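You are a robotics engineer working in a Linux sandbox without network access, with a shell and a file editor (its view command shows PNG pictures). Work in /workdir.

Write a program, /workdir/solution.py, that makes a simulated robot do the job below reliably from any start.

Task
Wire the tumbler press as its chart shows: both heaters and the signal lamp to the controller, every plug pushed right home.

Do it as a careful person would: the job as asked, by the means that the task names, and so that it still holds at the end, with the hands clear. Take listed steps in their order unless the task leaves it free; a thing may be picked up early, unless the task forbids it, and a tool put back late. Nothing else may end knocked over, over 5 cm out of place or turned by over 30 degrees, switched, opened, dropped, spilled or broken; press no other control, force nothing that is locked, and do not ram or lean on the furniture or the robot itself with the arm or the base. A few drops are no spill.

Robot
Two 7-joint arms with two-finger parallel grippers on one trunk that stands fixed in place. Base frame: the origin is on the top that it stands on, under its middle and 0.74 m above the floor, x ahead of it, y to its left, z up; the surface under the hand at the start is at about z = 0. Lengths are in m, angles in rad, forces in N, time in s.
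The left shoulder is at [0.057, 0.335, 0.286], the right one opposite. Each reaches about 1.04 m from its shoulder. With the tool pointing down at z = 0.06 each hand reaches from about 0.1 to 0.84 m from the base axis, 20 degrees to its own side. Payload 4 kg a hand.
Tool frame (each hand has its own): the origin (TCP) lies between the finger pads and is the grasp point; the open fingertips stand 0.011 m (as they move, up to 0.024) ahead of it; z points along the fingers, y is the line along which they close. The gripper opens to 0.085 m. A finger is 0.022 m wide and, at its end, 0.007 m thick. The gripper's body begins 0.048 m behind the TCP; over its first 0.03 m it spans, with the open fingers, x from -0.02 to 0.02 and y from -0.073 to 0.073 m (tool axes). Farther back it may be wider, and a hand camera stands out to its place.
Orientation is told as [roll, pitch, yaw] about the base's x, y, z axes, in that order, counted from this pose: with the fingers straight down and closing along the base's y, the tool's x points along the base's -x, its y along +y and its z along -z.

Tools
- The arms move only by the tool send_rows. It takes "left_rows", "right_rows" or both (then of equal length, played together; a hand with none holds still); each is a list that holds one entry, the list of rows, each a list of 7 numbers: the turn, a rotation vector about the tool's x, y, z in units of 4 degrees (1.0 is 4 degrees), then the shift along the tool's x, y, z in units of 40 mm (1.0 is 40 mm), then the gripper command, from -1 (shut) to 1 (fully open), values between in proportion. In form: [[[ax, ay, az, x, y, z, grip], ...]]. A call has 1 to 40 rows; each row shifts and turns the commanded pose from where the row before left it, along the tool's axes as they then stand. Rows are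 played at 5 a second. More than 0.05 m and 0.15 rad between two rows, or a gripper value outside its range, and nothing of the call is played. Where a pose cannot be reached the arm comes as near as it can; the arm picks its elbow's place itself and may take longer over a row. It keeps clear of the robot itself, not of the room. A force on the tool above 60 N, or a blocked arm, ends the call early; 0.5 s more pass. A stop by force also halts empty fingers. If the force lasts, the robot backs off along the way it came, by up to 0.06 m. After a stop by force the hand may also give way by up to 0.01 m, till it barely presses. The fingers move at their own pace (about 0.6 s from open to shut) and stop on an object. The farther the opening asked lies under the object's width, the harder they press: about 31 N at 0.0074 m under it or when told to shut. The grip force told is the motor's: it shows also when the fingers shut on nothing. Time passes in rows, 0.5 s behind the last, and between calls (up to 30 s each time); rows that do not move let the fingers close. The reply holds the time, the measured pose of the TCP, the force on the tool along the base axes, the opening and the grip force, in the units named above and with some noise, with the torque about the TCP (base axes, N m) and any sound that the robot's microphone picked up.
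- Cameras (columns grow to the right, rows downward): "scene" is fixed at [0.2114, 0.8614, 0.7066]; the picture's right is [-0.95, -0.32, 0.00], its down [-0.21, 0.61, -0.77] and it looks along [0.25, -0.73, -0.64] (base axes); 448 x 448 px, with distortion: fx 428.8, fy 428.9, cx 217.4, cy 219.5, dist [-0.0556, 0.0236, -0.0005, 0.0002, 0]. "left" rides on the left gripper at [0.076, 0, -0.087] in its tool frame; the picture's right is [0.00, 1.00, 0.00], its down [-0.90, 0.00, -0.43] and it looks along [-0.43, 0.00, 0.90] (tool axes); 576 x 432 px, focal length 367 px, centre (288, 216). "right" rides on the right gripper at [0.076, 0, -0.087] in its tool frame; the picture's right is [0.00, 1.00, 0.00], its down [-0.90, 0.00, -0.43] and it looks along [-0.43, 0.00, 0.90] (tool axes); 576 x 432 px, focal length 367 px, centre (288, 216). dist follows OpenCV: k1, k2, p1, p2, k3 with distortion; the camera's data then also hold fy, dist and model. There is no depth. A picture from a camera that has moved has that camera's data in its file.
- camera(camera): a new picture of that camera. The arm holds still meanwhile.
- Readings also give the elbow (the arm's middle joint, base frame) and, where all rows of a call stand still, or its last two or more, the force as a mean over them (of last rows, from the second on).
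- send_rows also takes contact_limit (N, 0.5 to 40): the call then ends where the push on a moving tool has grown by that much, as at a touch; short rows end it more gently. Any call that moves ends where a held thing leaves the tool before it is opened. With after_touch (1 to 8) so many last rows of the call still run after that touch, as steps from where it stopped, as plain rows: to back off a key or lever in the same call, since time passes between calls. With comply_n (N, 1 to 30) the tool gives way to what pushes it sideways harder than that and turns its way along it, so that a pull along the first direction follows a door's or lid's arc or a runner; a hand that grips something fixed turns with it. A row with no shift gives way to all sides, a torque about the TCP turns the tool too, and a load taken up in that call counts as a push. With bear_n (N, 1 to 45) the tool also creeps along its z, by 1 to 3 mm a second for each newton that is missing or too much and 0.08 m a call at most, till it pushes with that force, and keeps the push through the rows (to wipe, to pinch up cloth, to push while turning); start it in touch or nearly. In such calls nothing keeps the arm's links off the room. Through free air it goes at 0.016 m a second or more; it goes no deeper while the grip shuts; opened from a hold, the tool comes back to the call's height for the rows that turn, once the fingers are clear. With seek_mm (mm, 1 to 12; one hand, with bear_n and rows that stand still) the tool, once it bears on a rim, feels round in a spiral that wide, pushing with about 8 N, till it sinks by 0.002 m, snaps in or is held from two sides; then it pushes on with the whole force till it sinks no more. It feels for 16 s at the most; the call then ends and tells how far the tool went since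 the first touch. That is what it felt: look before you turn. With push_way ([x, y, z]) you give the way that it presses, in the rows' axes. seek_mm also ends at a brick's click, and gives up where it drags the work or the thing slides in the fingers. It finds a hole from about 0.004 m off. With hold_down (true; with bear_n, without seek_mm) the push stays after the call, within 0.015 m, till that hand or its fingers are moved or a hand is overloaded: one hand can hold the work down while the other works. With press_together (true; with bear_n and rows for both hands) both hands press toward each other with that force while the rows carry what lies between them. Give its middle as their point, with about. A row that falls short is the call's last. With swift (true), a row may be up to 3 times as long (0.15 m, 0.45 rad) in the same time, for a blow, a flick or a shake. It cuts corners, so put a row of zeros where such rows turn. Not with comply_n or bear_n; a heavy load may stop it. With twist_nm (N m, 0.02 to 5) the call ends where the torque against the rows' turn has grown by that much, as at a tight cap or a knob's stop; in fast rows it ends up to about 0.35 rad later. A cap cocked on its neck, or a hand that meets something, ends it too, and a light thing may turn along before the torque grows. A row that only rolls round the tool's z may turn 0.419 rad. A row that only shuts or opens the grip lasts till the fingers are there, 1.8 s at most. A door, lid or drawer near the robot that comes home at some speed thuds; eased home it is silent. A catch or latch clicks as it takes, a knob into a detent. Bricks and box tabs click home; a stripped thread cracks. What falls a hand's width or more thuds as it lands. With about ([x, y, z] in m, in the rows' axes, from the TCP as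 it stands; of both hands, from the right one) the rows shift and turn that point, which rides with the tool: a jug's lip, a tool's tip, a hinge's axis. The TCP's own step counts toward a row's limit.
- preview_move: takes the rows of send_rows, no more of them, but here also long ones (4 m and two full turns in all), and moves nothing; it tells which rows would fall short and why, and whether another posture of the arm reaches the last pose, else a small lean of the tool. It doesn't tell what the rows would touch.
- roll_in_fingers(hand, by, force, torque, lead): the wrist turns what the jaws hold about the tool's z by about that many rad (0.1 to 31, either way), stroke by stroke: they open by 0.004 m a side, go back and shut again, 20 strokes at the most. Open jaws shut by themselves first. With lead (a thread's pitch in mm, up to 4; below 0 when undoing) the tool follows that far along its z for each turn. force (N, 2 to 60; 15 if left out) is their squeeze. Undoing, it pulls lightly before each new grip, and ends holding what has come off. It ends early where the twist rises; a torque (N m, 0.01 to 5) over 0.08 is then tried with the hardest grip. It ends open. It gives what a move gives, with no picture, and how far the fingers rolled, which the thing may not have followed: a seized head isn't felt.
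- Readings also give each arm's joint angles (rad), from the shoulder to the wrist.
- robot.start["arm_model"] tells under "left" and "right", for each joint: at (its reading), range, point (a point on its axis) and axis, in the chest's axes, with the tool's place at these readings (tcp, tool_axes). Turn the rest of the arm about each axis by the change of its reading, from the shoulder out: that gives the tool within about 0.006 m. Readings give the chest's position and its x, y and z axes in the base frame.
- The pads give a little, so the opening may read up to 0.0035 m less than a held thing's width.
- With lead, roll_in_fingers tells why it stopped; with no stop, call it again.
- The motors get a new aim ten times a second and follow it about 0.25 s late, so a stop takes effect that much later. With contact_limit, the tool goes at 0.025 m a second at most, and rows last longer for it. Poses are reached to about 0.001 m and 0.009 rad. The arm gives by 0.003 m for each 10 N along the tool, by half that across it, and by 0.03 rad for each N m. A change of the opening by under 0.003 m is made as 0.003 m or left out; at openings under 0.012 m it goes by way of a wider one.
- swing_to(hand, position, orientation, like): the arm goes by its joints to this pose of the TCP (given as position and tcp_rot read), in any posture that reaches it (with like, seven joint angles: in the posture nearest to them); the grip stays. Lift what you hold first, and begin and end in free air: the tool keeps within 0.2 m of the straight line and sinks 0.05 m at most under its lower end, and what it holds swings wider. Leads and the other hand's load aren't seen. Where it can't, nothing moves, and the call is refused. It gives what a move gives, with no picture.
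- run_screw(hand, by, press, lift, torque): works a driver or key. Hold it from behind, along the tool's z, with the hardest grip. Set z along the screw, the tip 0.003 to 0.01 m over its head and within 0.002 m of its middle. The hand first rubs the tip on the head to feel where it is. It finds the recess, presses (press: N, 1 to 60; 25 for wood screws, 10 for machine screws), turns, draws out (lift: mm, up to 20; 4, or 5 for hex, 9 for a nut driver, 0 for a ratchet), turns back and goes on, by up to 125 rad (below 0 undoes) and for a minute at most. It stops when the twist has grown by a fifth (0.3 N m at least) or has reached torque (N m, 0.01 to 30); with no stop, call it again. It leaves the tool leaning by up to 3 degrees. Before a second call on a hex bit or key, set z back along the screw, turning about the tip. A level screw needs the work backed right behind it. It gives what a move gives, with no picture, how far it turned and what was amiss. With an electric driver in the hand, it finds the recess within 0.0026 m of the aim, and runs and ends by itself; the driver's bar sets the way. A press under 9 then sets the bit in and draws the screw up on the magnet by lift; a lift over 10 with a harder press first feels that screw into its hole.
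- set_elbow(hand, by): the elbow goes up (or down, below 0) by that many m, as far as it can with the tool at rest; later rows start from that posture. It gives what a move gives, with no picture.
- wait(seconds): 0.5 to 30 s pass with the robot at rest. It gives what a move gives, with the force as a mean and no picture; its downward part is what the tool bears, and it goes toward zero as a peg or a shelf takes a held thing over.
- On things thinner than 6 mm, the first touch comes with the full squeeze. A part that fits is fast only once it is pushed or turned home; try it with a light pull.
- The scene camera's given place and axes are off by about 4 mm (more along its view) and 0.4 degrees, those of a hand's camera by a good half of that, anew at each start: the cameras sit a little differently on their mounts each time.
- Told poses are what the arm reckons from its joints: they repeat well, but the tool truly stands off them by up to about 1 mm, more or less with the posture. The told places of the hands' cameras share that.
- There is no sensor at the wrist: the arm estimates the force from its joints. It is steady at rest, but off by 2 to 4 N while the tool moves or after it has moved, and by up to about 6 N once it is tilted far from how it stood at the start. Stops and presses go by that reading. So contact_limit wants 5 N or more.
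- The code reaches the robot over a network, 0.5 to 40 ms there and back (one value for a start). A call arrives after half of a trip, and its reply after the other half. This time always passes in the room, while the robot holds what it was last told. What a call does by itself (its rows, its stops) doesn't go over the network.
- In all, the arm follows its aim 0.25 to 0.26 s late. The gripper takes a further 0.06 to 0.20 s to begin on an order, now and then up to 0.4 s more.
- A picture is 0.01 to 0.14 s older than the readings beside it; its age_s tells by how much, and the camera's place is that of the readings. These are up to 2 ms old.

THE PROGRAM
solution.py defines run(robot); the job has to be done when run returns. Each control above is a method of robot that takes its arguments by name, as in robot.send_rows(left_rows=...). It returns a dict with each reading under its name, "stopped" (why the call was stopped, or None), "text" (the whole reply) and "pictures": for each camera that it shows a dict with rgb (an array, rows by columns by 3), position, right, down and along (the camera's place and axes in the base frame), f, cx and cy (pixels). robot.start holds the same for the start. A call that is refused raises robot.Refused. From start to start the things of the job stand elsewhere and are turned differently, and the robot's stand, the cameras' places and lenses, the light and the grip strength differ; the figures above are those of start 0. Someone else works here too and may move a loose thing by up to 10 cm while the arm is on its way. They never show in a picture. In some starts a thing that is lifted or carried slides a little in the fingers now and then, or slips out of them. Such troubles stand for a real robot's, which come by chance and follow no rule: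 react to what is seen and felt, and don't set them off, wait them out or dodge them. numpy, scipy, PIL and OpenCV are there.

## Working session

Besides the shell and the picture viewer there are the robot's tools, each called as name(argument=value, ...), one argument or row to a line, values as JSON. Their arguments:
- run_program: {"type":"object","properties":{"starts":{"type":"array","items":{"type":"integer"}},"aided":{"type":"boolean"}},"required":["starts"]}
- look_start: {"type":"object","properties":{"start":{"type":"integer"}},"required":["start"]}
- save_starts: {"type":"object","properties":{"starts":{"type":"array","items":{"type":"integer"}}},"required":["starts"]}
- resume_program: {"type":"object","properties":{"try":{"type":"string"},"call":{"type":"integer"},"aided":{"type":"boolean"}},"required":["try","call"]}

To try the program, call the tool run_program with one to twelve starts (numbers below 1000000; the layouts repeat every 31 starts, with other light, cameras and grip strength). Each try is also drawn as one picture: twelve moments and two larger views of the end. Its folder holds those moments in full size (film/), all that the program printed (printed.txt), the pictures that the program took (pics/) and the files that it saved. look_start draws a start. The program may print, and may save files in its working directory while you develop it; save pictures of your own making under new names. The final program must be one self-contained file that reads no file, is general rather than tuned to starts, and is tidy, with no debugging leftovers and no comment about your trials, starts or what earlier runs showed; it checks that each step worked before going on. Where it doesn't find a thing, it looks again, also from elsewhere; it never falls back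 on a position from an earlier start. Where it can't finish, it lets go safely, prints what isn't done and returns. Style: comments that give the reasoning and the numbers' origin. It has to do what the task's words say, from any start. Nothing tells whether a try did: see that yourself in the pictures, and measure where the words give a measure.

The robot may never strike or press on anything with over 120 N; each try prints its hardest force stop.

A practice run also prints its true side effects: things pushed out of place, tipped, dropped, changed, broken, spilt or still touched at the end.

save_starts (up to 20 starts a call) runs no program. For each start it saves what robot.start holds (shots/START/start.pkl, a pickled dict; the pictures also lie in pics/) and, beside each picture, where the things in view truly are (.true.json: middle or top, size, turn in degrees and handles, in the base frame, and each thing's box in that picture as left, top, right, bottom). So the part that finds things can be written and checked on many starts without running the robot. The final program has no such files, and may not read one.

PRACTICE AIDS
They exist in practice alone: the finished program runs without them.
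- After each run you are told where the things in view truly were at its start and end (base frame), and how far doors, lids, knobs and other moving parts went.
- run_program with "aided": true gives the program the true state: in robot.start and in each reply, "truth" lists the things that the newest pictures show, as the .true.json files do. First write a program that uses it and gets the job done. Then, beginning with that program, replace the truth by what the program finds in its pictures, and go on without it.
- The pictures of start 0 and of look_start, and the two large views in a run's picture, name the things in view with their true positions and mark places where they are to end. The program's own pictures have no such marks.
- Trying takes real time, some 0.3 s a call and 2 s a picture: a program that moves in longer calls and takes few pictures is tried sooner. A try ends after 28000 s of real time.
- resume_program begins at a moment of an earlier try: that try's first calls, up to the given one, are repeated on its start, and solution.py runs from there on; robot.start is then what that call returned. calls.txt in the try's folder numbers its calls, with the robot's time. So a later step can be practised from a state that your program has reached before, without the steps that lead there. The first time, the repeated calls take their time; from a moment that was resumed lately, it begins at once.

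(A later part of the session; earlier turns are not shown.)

run_program(
  starts=[20,21,22,23,24,25,26,27,28,29,30,47],
  aided=true,
)

```text
start 20: the program ran to its end; ended at 1012 s after 631 calls; force stops 0; side effects: none; picture: runs/025_start20/film.png
truly, at the start (base frame, m): heater lead middle [0.68, -0.28, 0.004]; heater plug middle [0.791, -0.431, 0.008], turned -144.0 degrees; heater plug middle [0.57, -0.13, 0.008], turned 36.0 degrees; probe lead middle [0.638, -0.076, 0.003]; probe plug middle [0.754, -0.225, 0.006], turned -142.0 degrees; probe plug middle [0.523, 0.074, 0.006], turned 38.0 degrees; lamp lead middle [0.598, 0.013, 0.003]; lamp plug middle [0.722, -0.126, 0.006], turned -138.0 degrees; lamp plug middle [0.474, 0.153, 0.006], turned 42.0 degrees; heater lead middle [0.359, 0.135, 0.01]; heater plug middle [0.485, -0.005, 0.008], turned 37.0 degrees; heater plug middle [0.233, 0.274, 0.008], turned -140.0 degrees; probe lead middle [0.381, 0.056, 0.003]; probe plug middle [0.49, -0.098, 0.007], turned -145.0 degrees; probe plug middle [0.286, 0.217, 0.006], turned 25.0 degrees
truly, at the end (base frame, m): heater lead middle [0.668, -0.177, 0.025]; heater plug middle [0.675, -0.31, 0.045], turned 135.0 degrees; heater plug middle [0.551, -0.186, 0.045], turned 135.0 degrees; probe lead middle [0.635, -0.141, 0.024]; probe plug middle [0.636, -0.274, 0.045], turned 136.0 degrees; probe plug middle [0.516, -0.153, 0.045], turned 135.0 degrees; lamp lead middle [0.468, 0.018, 0.023]; lamp plug middle [0.483, -0.118, 0.045], turned 135.0 degrees; lamp plug middle [0.345, 0.02, 0.045], turned 135.0 degrees; heater lead middle [0.407, 0.063, 0.038]; heater plug middle [0.449, -0.084, 0.045], turned -45.0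 degrees; heater plug middle [0.266, 0.1, 0.045], turned -45.0 degrees; probe lead middle [0.372, 0.082, 0.03]; probe plug middle [0.414, -0.052, 0.045], turned 135.0 degrees; probe plug middle [0.226, 0.136, 0.045], turned 134.0 degrees
All ten plugs are home. | calls 631 t 1011.5 cpu 105

start 21: the program ran to its end; ended at 1198 s after 734 calls; force stops 0; side effects: none; picture: runs/025_start21/film.png
truly, at the start (base frame, m): heater lead middle [0.589, -0.173, 0.004]; heater plug middle [0.731, -0.294, 0.008], turned -131.0 degrees; heater plug middle [0.447, -0.051, 0.008], turned 49.0 degrees; probe lead middle [0.7, -0.303, 0.003]; probe plug middle [0.814, -0.454, 0.006], turned -143.0 degrees; probe plug middle [0.588, -0.151, 0.006], turned 35.0 degrees; lamp lead middle [0.614, -0.002, 0.004]; lamp plug middle [0.728, -0.149, 0.006], turned -143.0 degrees; lamp plug middle [0.503, 0.148, 0.006], turned 40.0 degrees; heater lead middle [0.358, 0.144, 0.004]; heater plug middle [0.529, 0.067, 0.008], turned -109.0 degrees; heater plug middle [0.195, 0.234, 0.008], turned 61.0 degrees; probe lead middle [0.509, 0.109, 0.003]; probe plug middle [0.658, -0.002, 0.006], turned -134.0 degrees; probe plug middle [0.354, 0.212, 0.006], turned 63.0 degrees
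truly, at the end (base frame, m): heater lead middle [0.65, -0.171, 0.03]; heater plug middle [0.675, -0.31, 0.045], turned 137.0 degrees; heater plug middle [0.551, -0.185, 0.045], turned 136.0 degrees; probe lead middle [0.628, -0.14, 0.024]; probe plug middle [0.636, -0.274, 0.045], turned 134.0 degrees; probe plug middle [0.516, -0.154, 0.045], turned 134.0 degrees; lamp lead middle [0.472, 0.007, 0.026]; lamp plug middle [0.483, -0.118, 0.045], turned 134.0 degrees; lamp plug middle [0.345, 0.02, 0.045], turned 135.0 degrees; heater lead middle [0.41, 0.054, 0.029]; heater plug middle [0.449, -0.084, 0.045], turned 136.0 degrees; heater plug middle [0.265, 0.1, 0.045], turned 135.0 degrees; probe lead middle [0.372, 0.09, 0.032]; probe plug middle [0.414, -0.052, 0.045], turned 135.0 degrees; probe plug middle [0.226, 0.137, 0.045], turned 135.0 degrees
All ten plugs are home. | calls 734 t 1198.5 cpu 146

start 22: the program ran to its end; ended at 1390 s after 833 calls; force stops 0; side effects: none; picture: runs/025_start22/film.png
truly, at the start (base frame, m): heater lead middle [0.49, -0.171, 0.004]; heater plug middle [0.614, -0.312, 0.008], turned -139.0 degrees; heater plug middle [0.367, -0.031, 0.008], turned 41.0 degrees; probe lead middle [0.544, -0.083, 0.003]; probe plug middle [0.674, -0.22, 0.006], turned -137.0 degrees; probe plug middle [0.415, 0.055, 0.006], turned 43.0 degrees; lamp lead middle [0.359, 0.112, 0.004]; lamp plug middle [0.473, -0.036, 0.006], turned -142.0 degrees; lamp plug middle [0.258, 0.27, 0.006], turned 25.0 degrees; heater lead middle [0.161, 0.187, 0.004]; heater plug middle [0.327, 0.101, 0.008], turned -117.0 degrees; probe lead middle [0.333, 0.194, 0.003]; probe plug middle [0.491, 0.089, 0.006], turned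 -124.0 degrees
truly, at the end (base frame, m): heater lead middle [0.526, -0.105, 0.027]; heater plug middle [0.534, -0.239, 0.045], turned 136.0 degrees; heater plug middle [0.41, -0.115, 0.045], turned 135.0 degrees; probe lead middle [0.493, -0.071, 0.024]; probe plug middle [0.494, -0.203, 0.045], turned 135.0 degrees; probe plug middle [0.374, -0.083, 0.045], turned 135.0 degrees; lamp lead middle [0.314, 0.086, 0.021]; lamp plug middle [0.342, -0.047, 0.045], turned 135.0 degrees; lamp plug middle [0.204, 0.091, 0.045], turned 135.0 degrees; heater lead middle [0.27, 0.125, 0.031]; heater plug middle [0.308, -0.013, 0.045], turned 135.0 degrees; heater plug middle [0.124, 0.171, 0.045], turned 135.0 degrees; probe lead middle [0.362, 0.136, 0.016]; probe plug middle [0.272, 0.019, 0.045], turned 135.0 degrees; probe plug middle [0.289, 0.268, 0.007], turned 62.0 degrees
Not done: heater B PROBE | calls 833 t 1389.7 cpu 179

start 23: the program ran to its end; ended at 780 s after 491 calls; force stops 0; side effects: none; picture: runs/025_start23/film.png
truly, at the start (base frame, m): heater lead middle [0.666, -0.209, 0.004]; heater plug middle [0.807, -0.331, 0.008], turned -131.0 degrees; heater plug middle [0.524, -0.087, 0.008], turned 49.0 degrees; probe lead middle [0.704, -0.133, 0.003]; probe plug middle [0.842, -0.263, 0.006], turned -134.0 degrees; probe plug middle [0.568, -0.002, 0.006], turned 46.0 degrees; lamp lead middle [0.591, 0.032, 0.003]; lamp plug middle [0.733, -0.089, 0.006], turned -130.0 degrees; lamp plug middle [0.448, 0.153, 0.006], turned 50.0 degrees; heater lead middle [0.328, 0.086, 0.004]; heater plug middle [0.464, -0.041, 0.008], turned -133.0 degrees; heater plug middle [0.191, 0.213, 0.008], turned 47.0 degrees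; probe lead middle [0.364, 0.201, 0.003]; probe plug middle [0.475, 0.048, 0.007], turned -144.0 degrees; probe plug middle [0.254, 0.354, 0.007], turned 36.0 degrees
truly, at the end (base frame, m): heater lead middle [0.668, -0.176, 0.026]; heater plug middle [0.675, -0.31, 0.045], turned 135.0 degrees; heater plug middle [0.551, -0.186, 0.045], turned 135.0 degrees; probe lead middle [0.634, -0.141, 0.025]; probe plug middle [0.636, -0.274, 0.045], turned 135.0 degrees; probe plug middle [0.516, -0.153, 0.045], turned 135.0 degrees; lamp lead middle [0.469, 0.02, 0.026]; lamp plug middle [0.483, -0.117, 0.045], turned 136.0 degrees; lamp plug middle [0.346, 0.02, 0.045], turned 135.0 degrees; heater lead middle [0.411, 0.054, 0.03]; heater plug middle [0.449, -0.084, 0.045], turned 135.0 degrees; heater plug middle [0.265, 0.1, 0.045], turned 135.0 degrees; probe lead middle [0.374, 0.089, 0.033]; probe plug middle [0.414, -0.052, 0.045], turned 134.0 degrees; probe plug middle [0.226, 0.137, 0.045], turned 135.0 degrees
All ten plugs are home. | calls 491 t 779.5 cpu 69

start 24: the program ran to its end; ended at 1358 s after 818 calls; force stops 0; side effects: none; picture: runs/025_start24/film.png
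truly, at the start (base frame, m): heater lead middle [0.59, -0.212, 0.004]; heater plug middle [0.71, -0.356, 0.008], turned -141.0 degrees; heater plug middle [0.474, -0.065, 0.008], turned 34.0 degrees; probe lead middle [0.581, -0.274, 0.003]; probe plug middle [0.715, -0.407, 0.006], turned -135.0 degrees; probe plug middle [0.449, -0.139, 0.006], turned 45.0 degrees; lamp lead middle [0.486, -0.048, 0.003]; lamp plug middle [0.614, -0.183, 0.006], turned -138.0 degrees; lamp plug middle [0.352, 0.079, 0.007], turned 53.0 degrees; heater lead middle [0.201, 0.115, 0.004]; heater plug middle [0.332, -0.017, 0.008], turned -135.0 degrees; heater plug middle [0.069, 0.248, 0.008], turned 45.0 degrees; probe lead middle [0.301, 0.172, 0.003]; probe plug middle [0.403, 0.016, 0.006], turned -149.0 degrees; probe plug middle [0.194, 0.326, 0.006], turned 35.0 degrees
truly, at the end (base frame, m): heater lead middle [0.598, -0.177, 0.026]; heater plug middle [0.605, -0.31, 0.045], turned 135.0 degrees; heater plug middle [0.481, -0.186, 0.045], turned 134.0 degrees; probe lead middle [0.564, -0.141, 0.025]; probe plug middle [0.565, -0.274, 0.045], turned 135.0 degrees; probe plug middle [0.445, -0.153, 0.045], turned 135.0 degrees; lamp lead middle [0.515, 0.004, 0.015]; lamp plug middle [0.413, -0.118, 0.045], turned 136.0 degrees; lamp plug middle [0.457, 0.077, 0.006], turned 95.0 degrees; heater lead middle [0.34, 0.055, 0.03]; heater plug middle [0.378, -0.084, 0.045], turned 136.0 degrees; heater plug middle [0.195, 0.1, 0.045], turned 135.0 degrees; probe lead middle [0.303, 0.089, 0.032]; probe plug middle [0.343, -0.052, 0.045], turned 135.0 degrees; probe plug middle [0.155, 0.136, 0.045], turned 135.0 degrees
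Not done: lamp SIGNAL | calls 818 t 1358.1 cpu 176

start 25: the program ran to its end; ended at 1041 s after 636 calls; force stops 1, the hardest at 62 N; side effects: none; picture: runs/025_start25/film.png
truly, at the start (base frame, m): heater lead middle [0.586, -0.235, 0.004]; heater plug middle [0.71, -0.375, 0.008], turned -139.0 degrees; heater plug middle [0.463, -0.095, 0.008], turned 41.0 degrees; probe lead middle [0.611, -0.3, 0.003]; probe plug middle [0.744, -0.434, 0.006], turned -135.0 degrees; probe plug middle [0.478, -0.165, 0.006], turned 45.0 degrees; lamp lead middle [0.435, 0.078, 0.003]; lamp plug middle [0.572, -0.048, 0.006], turned -133.0 degrees; lamp plug middle [0.297, 0.204, 0.006], turned 47.0 degrees; heater lead middle [0.23, 0.109, 0.004]; heater plug middle [0.381, -0.002, 0.008], turned -126.0 degrees; heater plug middle [0.08, 0.22, 0.008], turned 54.0 degrees; probe lead middle [0.348, 0.127, 0.003]; probe plug middle [0.471, -0.016, 0.007], turned -139.0 degrees; probe plug middle [0.224, 0.27, 0.007], turned 41.0 degrees
truly, at the end (base frame, m): heater lead middle [0.592, -0.173, 0.029]; heater plug middle [0.604, -0.31, 0.045], turned 137.0 degrees; heater plug middle [0.481, -0.186, 0.045], turned 134.0 degrees; probe lead middle [0.415, -0.071, 0.048]; probe plug middle [0.486, -0.009, 0.008], turned -63.0 degrees; probe plug middle [0.445, -0.153, 0.045], turned 136.0 degrees; lamp lead middle [0.399, 0.016, 0.021]; lamp plug middle [0.413, -0.118, 0.045], turned 135.0 degrees; lamp plug middle [0.275, 0.02, 0.045], turned 134.0 degrees; heater lead middle [0.34, 0.054, 0.03]; heater plug middle [0.379, -0.084, 0.045], turned 135.0 degrees; heater plug middle [0.195, 0.1, 0.045], turned 134.0 degrees; probe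 lead middle [0.303, 0.089, 0.031]; probe plug middle [0.343, -0.052, 0.045], turned 135.0 degrees; probe plug middle [0.155, 0.136, 0.045], turned 135.0 degrees
Not done: heater A PROBE | calls 636 t 1040.8 cpu 123

start 26: the program ran to its end; ended at 831 s after 529 calls; force stops 0; side effects: none; picture: runs/025_start26/film.png
truly, at the start (base frame, m): heater lead middle [0.576, -0.228, 0.004]; heater plug middle [0.714, -0.354, 0.008], turned -132.0 degrees; heater plug middle [0.438, -0.102, 0.008], turned 48.0 degrees; probe lead middle [0.628, -0.141, 0.003]; probe plug middle [0.773, -0.262, 0.006], turned -130.0 degrees; probe plug middle [0.483, -0.019, 0.006], turned 50.0 degrees; lamp lead middle [0.498, 0.073, 0.003]; lamp plug middle [0.633, -0.056, 0.006], turned -134.0 degrees; lamp plug middle [0.363, 0.201, 0.006], turned 46.0 degrees; heater lead middle [0.25, 0.072, 0.004]; heater plug middle [0.386, -0.055, 0.008], turned -133.0 degrees; heater plug middle [0.113, 0.2, 0.008], turned 47.0 degrees; probe lead middle [0.309, 0.208, 0.003]; probe plug middle [0.436, 0.069, 0.007], turned -137.0 degrees; probe plug middle [0.181, 0.348, 0.007], turned 43.0 degrees
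truly, at the end (base frame, m): heater lead middle [0.598, -0.177, 0.027]; heater plug middle [0.605, -0.31, 0.045], turned 135.0 degrees; heater plug middle [0.48, -0.186, 0.045], turned 135.0 degrees; probe lead middle [0.564, -0.141, 0.025]; probe plug middle [0.565, -0.274, 0.045], turned 134.0 degrees; probe plug middle [0.445, -0.154, 0.045], turned 134.0 degrees; lamp lead middle [0.397, 0.019, 0.025]; lamp plug middle [0.413, -0.118, 0.045], turned 135.0 degrees; lamp plug middle [0.275, 0.021, 0.045], turned 136.0 degrees; heater lead middle [0.34, 0.054, 0.029]; heater plug middle [0.379, -0.084, 0.045], turned 135.0 degrees; heater plug middle [0.195, 0.1, 0.045], turned 135.0 degrees; probe lead middle [0.303, 0.089, 0.032]; probe plug middle [0.343, -0.052, 0.045], turned 135.0 degrees; probe plug middle [0.155, 0.136, 0.045], turned 134.0 degrees
All ten plugs are home. | calls 529 t 831.2 cpu 80

start 27: the program ran to its end; ended at 795 s after 502 calls; force stops 0; side effects: none; picture: runs/025_start27/film.png
truly, at the start (base frame, m): heater lead middle [0.591, -0.252, 0.004]; heater plug middle [0.7, -0.404, 0.008], turned -145.0 degrees; heater plug middle [0.483, -0.1, 0.008], turned 35.0 degrees; probe lead middle [0.636, -0.175, 0.003]; probe plug middle [0.752, -0.324, 0.006], turned -142.0 degrees; probe plug middle [0.521, -0.024, 0.006], turned 38.0 degrees; lamp lead middle [0.462, 0.077, 0.003]; lamp plug middle [0.586, -0.062, 0.006], turned -138.0 degrees; lamp plug middle [0.338, 0.217, 0.006], turned 42.0 degrees; heater lead middle [0.264, 0.123, 0.004]; heater plug middle [0.386, -0.018, 0.008], turned -139.0 degrees; heater plug middle [0.142, 0.265, 0.008], turned 41.0 degrees; probe lead middle [0.313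, 0.202, 0.003]; probe plug middle [0.43, 0.054, 0.007], turned -142.0 degrees; probe plug middle [0.196, 0.35, 0.007], turned 38.0 degrees
truly, at the end (base frame, m): heater lead middle [0.597, -0.177, 0.027]; heater plug middle [0.605, -0.31, 0.045], turned 135.0 degrees; heater plug middle [0.48, -0.186, 0.045], turned 135.0 degrees; probe lead middle [0.564, -0.141, 0.025]; probe plug middle [0.565, -0.273, 0.045], turned 136.0 degrees; probe plug middle [0.445, -0.153, 0.045], turned 135.0 degrees; lamp lead middle [0.39, 0.019, 0.023]; lamp plug middle [0.413, -0.118, 0.045], turned 134.0 degrees; lamp plug middle [0.275, 0.02, 0.045], turned 135.0 degrees; heater lead middle [0.342, 0.053, 0.03]; heater plug middle [0.379, -0.084, 0.045], turned 135.0 degrees; heater plug middle [0.195, 0.099, 0.045], turned 132.0 degrees; probe lead middle [0.303, 0.089, 0.032]; probe plug middle [0.343, -0.052, 0.045], turned 135.0 degrees; probe plug middle [0.155, 0.137, 0.045], turned 135.0 degrees
All ten plugs are home. | calls 502 t 795.2 cpu 74

start 28: the program ran to its end; ended at 934 s after 584 calls; force stops 0; side effects: none; picture: runs/025_start28/film.png
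truly, at the start (base frame, m): heater lead middle [0.608, -0.215, 0.004]; heater plug middle [0.721, -0.364, 0.008], turned -143.0 degrees; heater plug middle [0.495, -0.066, 0.008], turned 37.0 degrees; probe lead middle [0.691, -0.281, 0.003]; probe plug middle [0.797, -0.438, 0.006], turned -146.0 degrees; probe plug middle [0.586, -0.124, 0.006], turned 34.0 degrees; lamp lead middle [0.594, -0.082, 0.004]; lamp plug middle [0.722, -0.218, 0.006], turned -138.0 degrees; lamp plug middle [0.461, 0.048, 0.006], turned 49.0 degrees; heater lead middle [0.438, 0.088, 0.004]; heater plug middle [0.556, -0.057, 0.008], turned -140.0 degrees; heater plug middle [0.32, 0.233, 0.008], turned 39.0 degrees; probe lead middle [0.293, 0.027, 0.003]; probe plug middle [0.428, -0.105, 0.007], turned -135.0 degrees; probe plug middle [0.159, 0.16, 0.007], turned 45.0 degrees
truly, at the end (base frame, m): heater lead middle [0.634, -0.213, 0.027]; heater plug middle [0.64, -0.346, 0.045], turned 136.0 degrees; heater plug middle [0.516, -0.221, 0.045], turned 134.0 degrees; probe lead middle [0.6, -0.177, 0.025]; probe plug middle [0.601, -0.309, 0.045], turned 134.0 degrees; probe plug middle [0.48, -0.189, 0.045], turned 134.0 degrees; lamp lead middle [0.42, -0.014, 0.029]; lamp plug middle [0.448, -0.153, 0.045], turned 135.0 degrees; lamp plug middle [0.31, -0.015, 0.045], turned 137.0 degrees; heater lead middle [0.377, 0.019, 0.033]; heater plug middle [0.414, -0.119, 0.045], turned 136.0 degrees; heater plug middle [0.23, 0.064, 0.045], turned 134.0 degrees; probe lead middle [0.338, 0.051, 0.028]; probe plug middle [0.378, -0.087, 0.045], turned 135.0 degrees; probe plug middle [0.19, 0.101, 0.045], turned 134.0 degrees
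All ten plugs are home. | calls 584 t 934.4 cpu 90

start 29: the program ran to its end; ended at 991 s after 618 calls; force stops 0; side effects: none; picture: runs/025_start29/film.png
truly, at the start (base frame, m): heater lead middle [0.592, -0.195, 0.004]; heater plug middle [0.727, -0.323, 0.008], turned -134.0 degrees; heater plug middle [0.456, -0.066, 0.008], turned 46.0 degrees; probe lead middle [0.703, -0.151, 0.003]; probe plug middle [0.844, -0.278, 0.006], turned -132.0 degrees; probe plug middle [0.564, -0.024, 0.006], turned 48.0 degrees; lamp lead middle [0.538, 0.061, 0.003]; lamp plug middle [0.678, -0.062, 0.006], turned -131.0 degrees; lamp plug middle [0.398, 0.184, 0.006], turned 49.0 degrees; heater lead middle [0.36, 0.088, 0.004]; heater plug middle [0.506, -0.028, 0.008], turned -128.0 degrees; heater plug middle [0.214, 0.205, 0.008], turned 52.0 degrees; probe lead middle [0.505, 0.13, 0.003]; probe plug middle [0.645, 0.003, 0.007], turned -132.0 degrees; probe plug middle [0.365, 0.257, 0.007], turned 48.0 degrees
truly, at the end (base frame, m): heater lead middle [0.673, -0.182, 0.024]; heater plug middle [0.676, -0.31, 0.045], turned 135.0 degrees; heater plug middle [0.551, -0.186, 0.045], turned 135.0 degrees; probe lead middle [0.635, -0.141, 0.027]; probe plug middle [0.636, -0.274, 0.045], turned 134.0 degrees; probe plug middle [0.516, -0.154, 0.045], turned 134.0 degrees; lamp lead middle [0.461, 0.018, 0.022]; lamp plug middle [0.483, -0.117, 0.045], turned 136.0 degrees; lamp plug middle [0.346, 0.02, 0.045], turned 135.0 degrees; heater lead middle [0.41, 0.055, 0.031]; heater plug middle [0.449, -0.084, 0.045], turned 135.0 degrees; heater plug middle [0.265, 0.1, 0.045], turned 136.0 degrees; probe lead middle [0.375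, 0.089, 0.034]; probe plug middle [0.414, -0.052, 0.045], turned 135.0 degrees; probe plug middle [0.226, 0.136, 0.045], turned 135.0 degrees
All ten plugs are home. | calls 618 t 990.7 cpu 103

start 30: the program ran to its end; ended at 867 s after 540 calls; force stops 0; side effects: none; picture: runs/025_start30/film.png
truly, at the start (base frame, m): heater lead middle [0.559, -0.192, 0.004]; heater plug middle [0.701, -0.314, 0.008], turned -131.0 degrees; heater plug middle [0.418, -0.07, 0.008], turned 49.0 degrees; probe lead middle [0.668, -0.229, 0.003]; probe plug middle [0.777, -0.384, 0.006], turned -145.0 degrees; probe plug middle [0.561, -0.074, 0.006], turned 35.0 degrees; lamp lead middle [0.562, -0.043, 0.003]; lamp plug middle [0.68, -0.188, 0.006], turned -141.0 degrees; lamp plug middle [0.444, 0.101, 0.006], turned 39.0 degrees; heater lead middle [0.291, 0.076, 0.004]; heater plug middle [0.439, -0.038, 0.008], turned -127.0 degrees; heater plug middle [0.143, 0.189, 0.008], turned 53.0 degrees; probe lead middle [0.448, 0.122, 0.003]; probe plug middle [0.583, -0.009, 0.007], turned -134.0 degrees; probe plug middle [0.312, 0.254, 0.007], turned 46.0 degrees
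truly, at the end (base frame, m): heater lead middle [0.596, -0.175, 0.026]; heater plug middle [0.604, -0.309, 0.045], turned 137.0 degrees; heater plug middle [0.48, -0.186, 0.045], turned 135.0 degrees; probe lead middle [0.564, -0.141, 0.025]; probe plug middle [0.565, -0.274, 0.045], turned 135.0 degrees; probe plug middle [0.445, -0.153, 0.045], turned 136.0 degrees; lamp lead middle [0.398, 0.019, 0.025]; lamp plug middle [0.413, -0.118, 0.045], turned 135.0 degrees; lamp plug middle [0.275, 0.02, 0.045], turned 135.0 degrees; heater lead middle [0.342, 0.053, 0.03]; heater plug middle [0.378, -0.084, 0.045], turned 136.0 degrees; heater plug middle [0.195, 0.099, 0.045], turned 132.0 degrees; probe lead middle [0.302, 0.089, 0.032]; probe plug middle [0.343, -0.052, 0.045], turned 135.0 degrees; probe plug middle [0.155, 0.137, 0.045], turned 136.0 degrees
All ten plugs are home. | calls 540 t 867.3 cpu 77

start 47: the program ran to its end; ended at 1015 s after 634 calls; force stops 0; side effects: none; picture: runs/025_start47/film.png
truly, at the start (base frame, m): heater lead middle [0.646, -0.146, 0.004]; heater plug middle [0.769, -0.286, 0.008], turned -139.0 degrees; heater plug middle [0.522, -0.006, 0.008], turned 41.0 degrees; probe lead middle [0.75, -0.155, 0.003]; probe plug middle [0.902, -0.267, 0.006], turned -127.0 degrees; probe plug middle [0.599, -0.041, 0.006], turned 53.0 degrees; lamp lead middle [0.538, 0.073, 0.003]; lamp plug middle [0.673, -0.056, 0.006], turned -134.0 degrees; lamp plug middle [0.403, 0.202, 0.006], turned 46.0 degrees; heater lead middle [0.298, 0.155, 0.004]; heater plug middle [0.421, 0.014, 0.008], turned -139.0 degrees; heater plug middle [0.176, 0.296, 0.008], turned 41.0 degrees; probe lead middle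 [0.396, 0.186, 0.003]; probe plug middle [0.532, 0.054, 0.007], turned -134.0 degrees; probe plug middle [0.26, 0.317, 0.007], turned 46.0 degrees
truly, at the end (base frame, m): heater lead middle [0.668, -0.176, 0.029]; heater plug middle [0.676, -0.31, 0.045], turned 135.0 degrees; heater plug middle [0.551, -0.186, 0.045], turned 135.0 degrees; probe lead middle [0.63, -0.139, 0.023]; probe plug middle [0.636, -0.274, 0.045], turned 135.0 degrees; probe plug middle [0.516, -0.153, 0.045], turned 135.0 degrees; lamp lead middle [0.469, 0.019, 0.025]; lamp plug middle [0.483, -0.117, 0.045], turned 136.0 degrees; lamp plug middle [0.346, 0.02, 0.045], turned 133.0 degrees; heater lead middle [0.411, 0.054, 0.029]; heater plug middle [0.449, -0.084, 0.045], turned 136.0 degrees; heater plug middle [0.266, 0.1, 0.045], turned 134.0 degrees; probe lead middle [0.374, 0.089, 0.032]; probe plug middle [0.414, -0.052, 0.045], turned 135.0 degrees; probe plug middle [0.226, 0.136, 0.045], turned 135.0 degrees
All ten plugs are home. | calls 634 t 1015.0 cpu 108
```

```bash
cd /workdir; ls; cat dev/s; echo; cat dev/d; echo; dev/s 025 1500 | cut -c1-400 | head -150
```

```text
__pycache__
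dev
pics
runs
shots
solution.py
src
src_v1
start0
tmp
#!/usr/bin/env python3
# dev/s RUN : one block per try: actions and troubles
import sys,glob,re
for d in sorted(glob.glob(f'/workdir/runs/{sys.argv[1]}*')):
    out=[]; last=''
    for l in open(d+'/dbg.txt'):
        m=re.match(r'\[(\d+) t(\d+)\] (.*)',l)
        if not m: out.append(l.strip()); continue
        c,t,r=m.groups(); last=f'calls {c} t {t}'
        if r.startswith('====='): out.append(c+':'+r[6:].replace('controller ','c').replace('heater ','h').replace(' sides',' S').replace(' ends',' E').replace('HEAT','H').replace('PROBE','P').replace(' 0.0','').replace(' ',''))
        elif r.startswith('PRINT'): out.append(f'\n    !{c} '+r[6:]+'\n   ')
        elif r.startswith('   >>') and 'stops so far' not in r[:40]: out.append(f'\n    ?{c} '+r.strip()[:150]+'\n   ')
        elif 'EXTRA' in r or 'MISSING' in r: out.append(f'\n    ?{c} '+r[min(r.find(k) for k in('EXTRA','MISSING') if k in r):][:120]+'\n   ')
    print(d[14:],last,'\n   ',re.sub(r'\n +\n','\n',' '.join(out)).rstrip()[:int(sys.argv[2]) if len(sys.argv)>2 else 1500])

#!/bin/bash
# dev/d RUN : compact debug log
cat /workdir/runs/$1*/dbg.txt | sed 's/array//g; s/np.float64//g; s/  */ /g; s/\[ /[/g; s/ \]/]/g' | cut -c1-${2:-200}

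025_start20 calls 631 t 1012 
    26:hA+S1.0 60:pB-E5.0 
    ?68 >> send_rows ['stopped in row 1 (right hand): the held thing left the tool; the commanded pose is now the measured one']
    !68 controller PROBE B: carrying ended early: stopped in row 1 (right hand): the held thing left the tool; the commanded pose is now the measured one
    80:pB-cable5.3 98:pA+cable5.5 119:pB-tips3.0 142:hB-tips3.0 161:pA+S1.0 193:pB-S 221:lp-S 257:lp+S 285:hB-E6.0 305:pB+S 337:hB-S 370:hB+S 402:hA-S 
    ?405 >> set_elbow ['right hand out of reach, approached as far as the arm can: row 1']
    435:pA-cable4.6 453:pA-S 
    ?456 >> set_elbow ['right hand out of reach, approached as far as the arm can: row 1']
    484:hA-rear0 500:pA-rear0 514:hA+rear0 526:pA+rear0 539:lp-rear0 554:hB-rear0 567:pB-rear0 580:lp+rear0 594:hB+rear0 610:pB+rear0 
    !631 All ten plugs are home.
025_start21 calls 734 t 1198 
    26:hA+E5.0 
    ?46 MISSING ['heater A PROBE']
    ?54 MISSING ['heater A PROBE']
    54:hB-S 
    ?85 MISSING ['heater A PROBE']
    ?93 MISSING ['heater A PROBE']
    93:lp+S1.0 
    !96 lamp SIGNAL: a cable lies across the plug
    107:pB-S1.0 137:lp-S 
    ?168 MISSING ['heater A PROBE']
    ?176 MISSING ['heater A PROBE']
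    176:hA+tips3.0 
    ?182 >> send_rows ['stopped in row 3 (right hand): the held thing left the tool; the commanded pose is now the measured one']
    ?195 MISSING ['heater A PROBE']
    ?203 MISSING ['heater A PROBE']
    203:hA+cable4.7 
    ?222 MISSING ['heater A PROBE']
    ?230 MISSING ['heater A PROBE']
    230:lp+tips4.0 
    ?249 MISSING ['heater A PROBE']
    ?257 MISSING ['heater A PROBE']
    257:hA-S0.4 
    ?260 >> set_elbow ['right hand out of reach, approached as far as the arm can: row 1']
    ?268 >> set_elbow ['right hand out of reach, approached as far as the arm can: row 1']
    ?292 MISSING ['heater A PROBE']
    ?300 MISSING ['heater A PROBE']
    300:pA+S2.0 334:hA+S 367:lp+S3.5 
    !370 lamp SIGNAL: a cable lies across the plug
    381:lp+cable5.9 400:lp-rear0 425:hB+S 457:pB+S 489:pA-cable8.0 
    !496 heater A PROBE: dragging ended early: stopped in row 7 (right hand): the force on the tool changed by as much as was asked; the commanded pose now lies on the row's line, as far along as the tool got
    507:lp+S18.0 541:pA-E5.0 
    ?549 >> set_elbow ['right hand out of reach, approached as far as the arm can: row 1']
    56
025_start22 calls 833 t 1390 
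    
    ?26 MISSING ['heater B HEAT']
    ?36 MISSING ['heater B HEAT']
    36:hB-S 70:hA+E5.0 
    !73 controller HEAT A: a cable lies across the plug
    84:pA+cable4.8 102:hA+cable6.1 120:hA+tips3.0 139:hA+S 168:pB-S1.0 200:lp-cable4.6 219:lp-S1.0 251:pA+S 283:hB+S1.0 316:pB+S1.0 
    !322 heater B PROBE: there is no free way for the hand
    336:lp+S1.0 367:pA-S 400:hA-S 428:pB+S2.5 
    !434 heater B PROBE: there is no free way for the hand
    448:pB+cable4.4 466:pB+S5.0 
    !476 heater B PROBE: there is no free way for the hand
    490:pB+E5.0 
    ?498 >> set_elbow ['right hand out of reach, approached as far as the arm can: row 1']
    510:pB+cable7.0 528:pB+S7.5 
    !536 heater B PROBE: there is no free way for the hand
    550:pB+E7.5 
    ?553 >> set_elbow ['right hand out of reach, approached as far as the arm can: row 1']
    ?559 >> set_elbow ['right hand out of reach, approached as far as the arm can: row 1']
    571:pB+cable9.5 589:pB+S10.0 
    !595 heater B PROBE: there is no free way for the hand
    609:pB+E10.0 631:pB+cable12.2 649:pB+E12.5 669:pB+cable14.7 688:pB+E15.0 708:hA-rear0 721:pA-rear0 736:hA+rear0 752:pA+rear0 764:lp-rear0 776:hB-rear0 787:pB-rear0 800:lp+rear0 811:hB+rear0 
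    !833 Not done: heater B PROBE
025_start23 calls 491 t 780 
    26:hA+S 55:pA+S 86:lp-S 
    ?89 >> set_elbow ['right hand out of reach, approached as far as the arm can: row 1']
    116:hB-S1.0 150:hB+S 182:pB-cable4.6 200:pB-S 233:pB+S 263:lp+S 292:hA-S1.0 
    ?295 >> set_elbow ['right hand out of reach, approached as far as the arm can: row 1']
    325:pA-S0.4 
    ?328 >> set_elbow ['right hand out of reach, approached as far as the arm can: row 1']
    ?336 >> set_elbow ['right hand out of reach, approached as far as the arm can: row 1']
    359:hA-rear0 375:pA-rear0 387:hA+rear0 399:pA+rear0 411:lp-rear0 423:hB-rear0 434:pB-rear0 447:lp+rear0 459:hB+rear0 471:pB+rear0 
    !491 All ten plugs are home.
025_start24 calls 818 t 1358 
    26:hA+tips3.0 45:pA+E5.0 64:hB-E5.0 83:lp+tips4.0 
    !86 lamp SIGNAL: a cable lies across the plug
    97:lp+cable5.2 115:hB-S 147:hB+S 178:pB-S1.0 209:lp+E6.0 231:pA+tips3.0 252:lp+S 
    !255 lamp SIGNAL: a cable lies across the plug
    266:lp+S2.5 
    !269 lamp SIGNAL: a cable lies across the plug
    280:lp+S5.0 
    !283 lamp SIGNAL: a cable lies across the plug
    294:pB+S 323:pA-S 355:lp-tips3.0 374:lp-S 
    !377 controller LAMP: a cable lies across the plug
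    388:lp-S2.5 420:hA+S1.0 452:pA+S1.0 485:hA-S 517:lp+cable6.9 535:lp+S7.5 
    !538 lamp SIGNAL: a cable lies across the plug
    549:lp+E7.5 568:lp+cable9.5 586:lp+S10.0 
    !589 lamp SIGNAL: a cable lies across the plug
    600:lp+E10.0 619:lp+cable12.2 639:lp+E12.5 658:lp+cable14.6 680:lp+E15.0 699:hA-rear0 712:pA-rear0 725:hA+rear0 739:pA+rear0 750:lp-rear0 761:hB-rear0 772:pB-rear0 783:hB+rear0 798:pB+rear0 
    !818 Not done: lamp SIGNAL
025_start25 calls 636 t 1041 
    26:hB-S 57:pB-S 86:lp-cable4.5 104:lp-S 136:hA+cable4.5 154:pA+E5.0 173:pA+S 203:hB+S1.0 233:pB+S 264:lp+S 296:hA-S1.0 325:hA+S 356:pA-E5.0 
    !359 heater A PROBE: a cable lies across the plug
    370:pA-cable6.5 
    !379 heater A PROBE: dragging ended early: stopped in row 9 (right hand): the force on the tool changed by as much as was asked; the commanded pose now lies on the row's line, as far along as the tool got
    390:pA-cable8.9 
    ?403 >> send_rows ['stopped in row 9 (right hand): the arm was blocked; the commanded pose is now the measured one']
    !403 the arm was stopped: stopped in row 9 (right hand): the arm was blocked; the commanded pose is now the measured one
    ?405 >> send_rows ['stopped in row 5 (right hand): the force on the tool passed its limit at 62 N (the readings are from after the']
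    !405 the arm was stopped: stopped in row 5 (right hand): the force on the tool passed its limit at 62 N (the readings are from after the stop); the commanded pose is now the measured one
    415:pA+rear0 436:pA-E19.5 
    !439 heater A PROBE: a cable lies across the plug
    450:pA-E22.0 
    !453 heater A PROBE: a cable lies across the plug
    464:pA-E24.5 
    !467 heater A PROBE: a cable lies across the plug
    478:pA-E15.0 
    !481 heater A PROBE: a cable lies across the plug
    492:hA-rear0 504:hA+rear0 518:pA+rear0 532:lp-rear0 544:hB-rear0 
    !554 controller HEAT B: the plug does not go right home
    556:pB-rear0 568:lp+rear0 580:hB+rear0 592:pB
025_start26 calls 529 t 831 
    26:pA+S 
    ?58 MISSING ['controller LAMP']
    68:hB-cable5.0 86:hB-S 116:pB-S 149:hA+cable5.2 167:lp-S 199:hA+S 229:lp+S 261:hB+S1.0 292:hA-S 324:pB+S 360:pA-S 390:hA-rear0 403:pA-rear0 415:hA+rear0 431:pA+rear0 443:lp-rear0 455:hB-rear0 471:pB-rear0 483:lp+rear0 496:hB+rear0 508:pB+rear0 
    !529 All ten plugs are home.
025_start27 calls 502 t 795 
    26:hA+S 57:hB-S 85:lp-tips3.0 104:pA+S1.0 131:lp-S 163:hB+S 195:pB-tips3.0 214:pB-S 242:lp+S 272:hA-S 304:pA-S 332:pB+S 365:hA-rear0 377:pA-rear0 388:hA+rear0 401:pA+rear0 412:lp-rear0 428:hB-rear0 442:pB-rear0 453:lp+rear0 469:hB+rear0 481:pB+rear0 
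    !502 All ten plugs are home.
025_start28 calls 584 t 934 
    26:pB-E5.0 47:pB-S 89:hA+S 123:lp+tips4.0 142:hB-S1.0 174:lp-S 204:lp+cable4.7 222:lp+S 258:hB+S 287:pA+S1.0 318:pB+S 350:pA-S 
    !378 heater A PROBE: the pin did not find its hole
    393:pA-S2.5 424:hA-S 455:hA-rear0 469:pA-rear0 481:hA+rear0 492:pA+rear0 503:lp-rear0 514:hB-rear0 526:pB-rear0 538:lp+rear0 551:hB+rear0 564:pB+rear0 
    !584 All ten plugs are home.
025_start29 calls 618 t 991 
    26:pA+S 58:hB-S 89:lp-cable4.8 
    !94 controller LAMP: a finger has come down on something
    105:hA+cable9.0 
    !114 controller HEAT A: dragging ended early: stopped in row 3 (right hand): the force on the tool changed by as much as was asked; the commanded pose now lies on the row's line, as far along as the tool got
    125:lp-S 154:lp-rear0 176:lp-rear0 197:pB-S 233:lp-rear0 254:hA-S1.0 282:pA-S0.1 
    ?285 >> set_elbow ['right hand out of reach, approached as far as the arm can: row 1']
    314:hA+cable8.6 332:lp+S1.0 361:hB+S1.0 391:pB+S 422:hA+cable9.4 442:hA+S 478:hA-rear0 493:pA-rear0 506:hA+rear0 520:pA+rear0 536:lp-rear0 547:hB-rear0 559:pB-rear0 573:lp+rear0 586:hB+rear0 597:pB+rear0 
    !618 All ten plugs are home.
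025_start30 calls 540 t 867 
    26:hA+S1.0 57:hB-S 99:lp+tips3.0 120:hB+S 156:pB-S 188:lp+cable4.9 209:pB+S 245:lp+S 277:lp-S 305:pA+S1.0 337:hA-S 369:pA-S 402:hA-rear0 418:pA-rear0 431:hA+rear0 442:pA+rear0 454:lp-rear0 466:hB-rear0 479:pB-rear0 490:lp+rear0 503:hB+rear0 519:pB+rear0 
    !540 All ten plugs are home.
025_start47 calls 634 t 1015 
    26:pA+S 59:hA+S1.0 92:hB-S 127:pB-tips3.0 146:lp-cable4.7 164:lp-S 
    !167 controller LAMP: a cable lies across the plug
    178:lp-S2.5 
    !181 controller LAMP: a cable lies across the plug
    192:lp-E5.0 
    !195 controller LAMP: the plug is not where it was seen
    206:lp-cable7.1 226:lp-E7.5 247:hB+tips3.0 268:hB+S 300:pB-S 332:lp-S5.0 364:lp+S 395:pB+S 428:hA-S2.0 
    ?441 >> set_elbow ['right hand out of reach, approached as far as the arm can: row 1']
    464:pA-S0.4 
```

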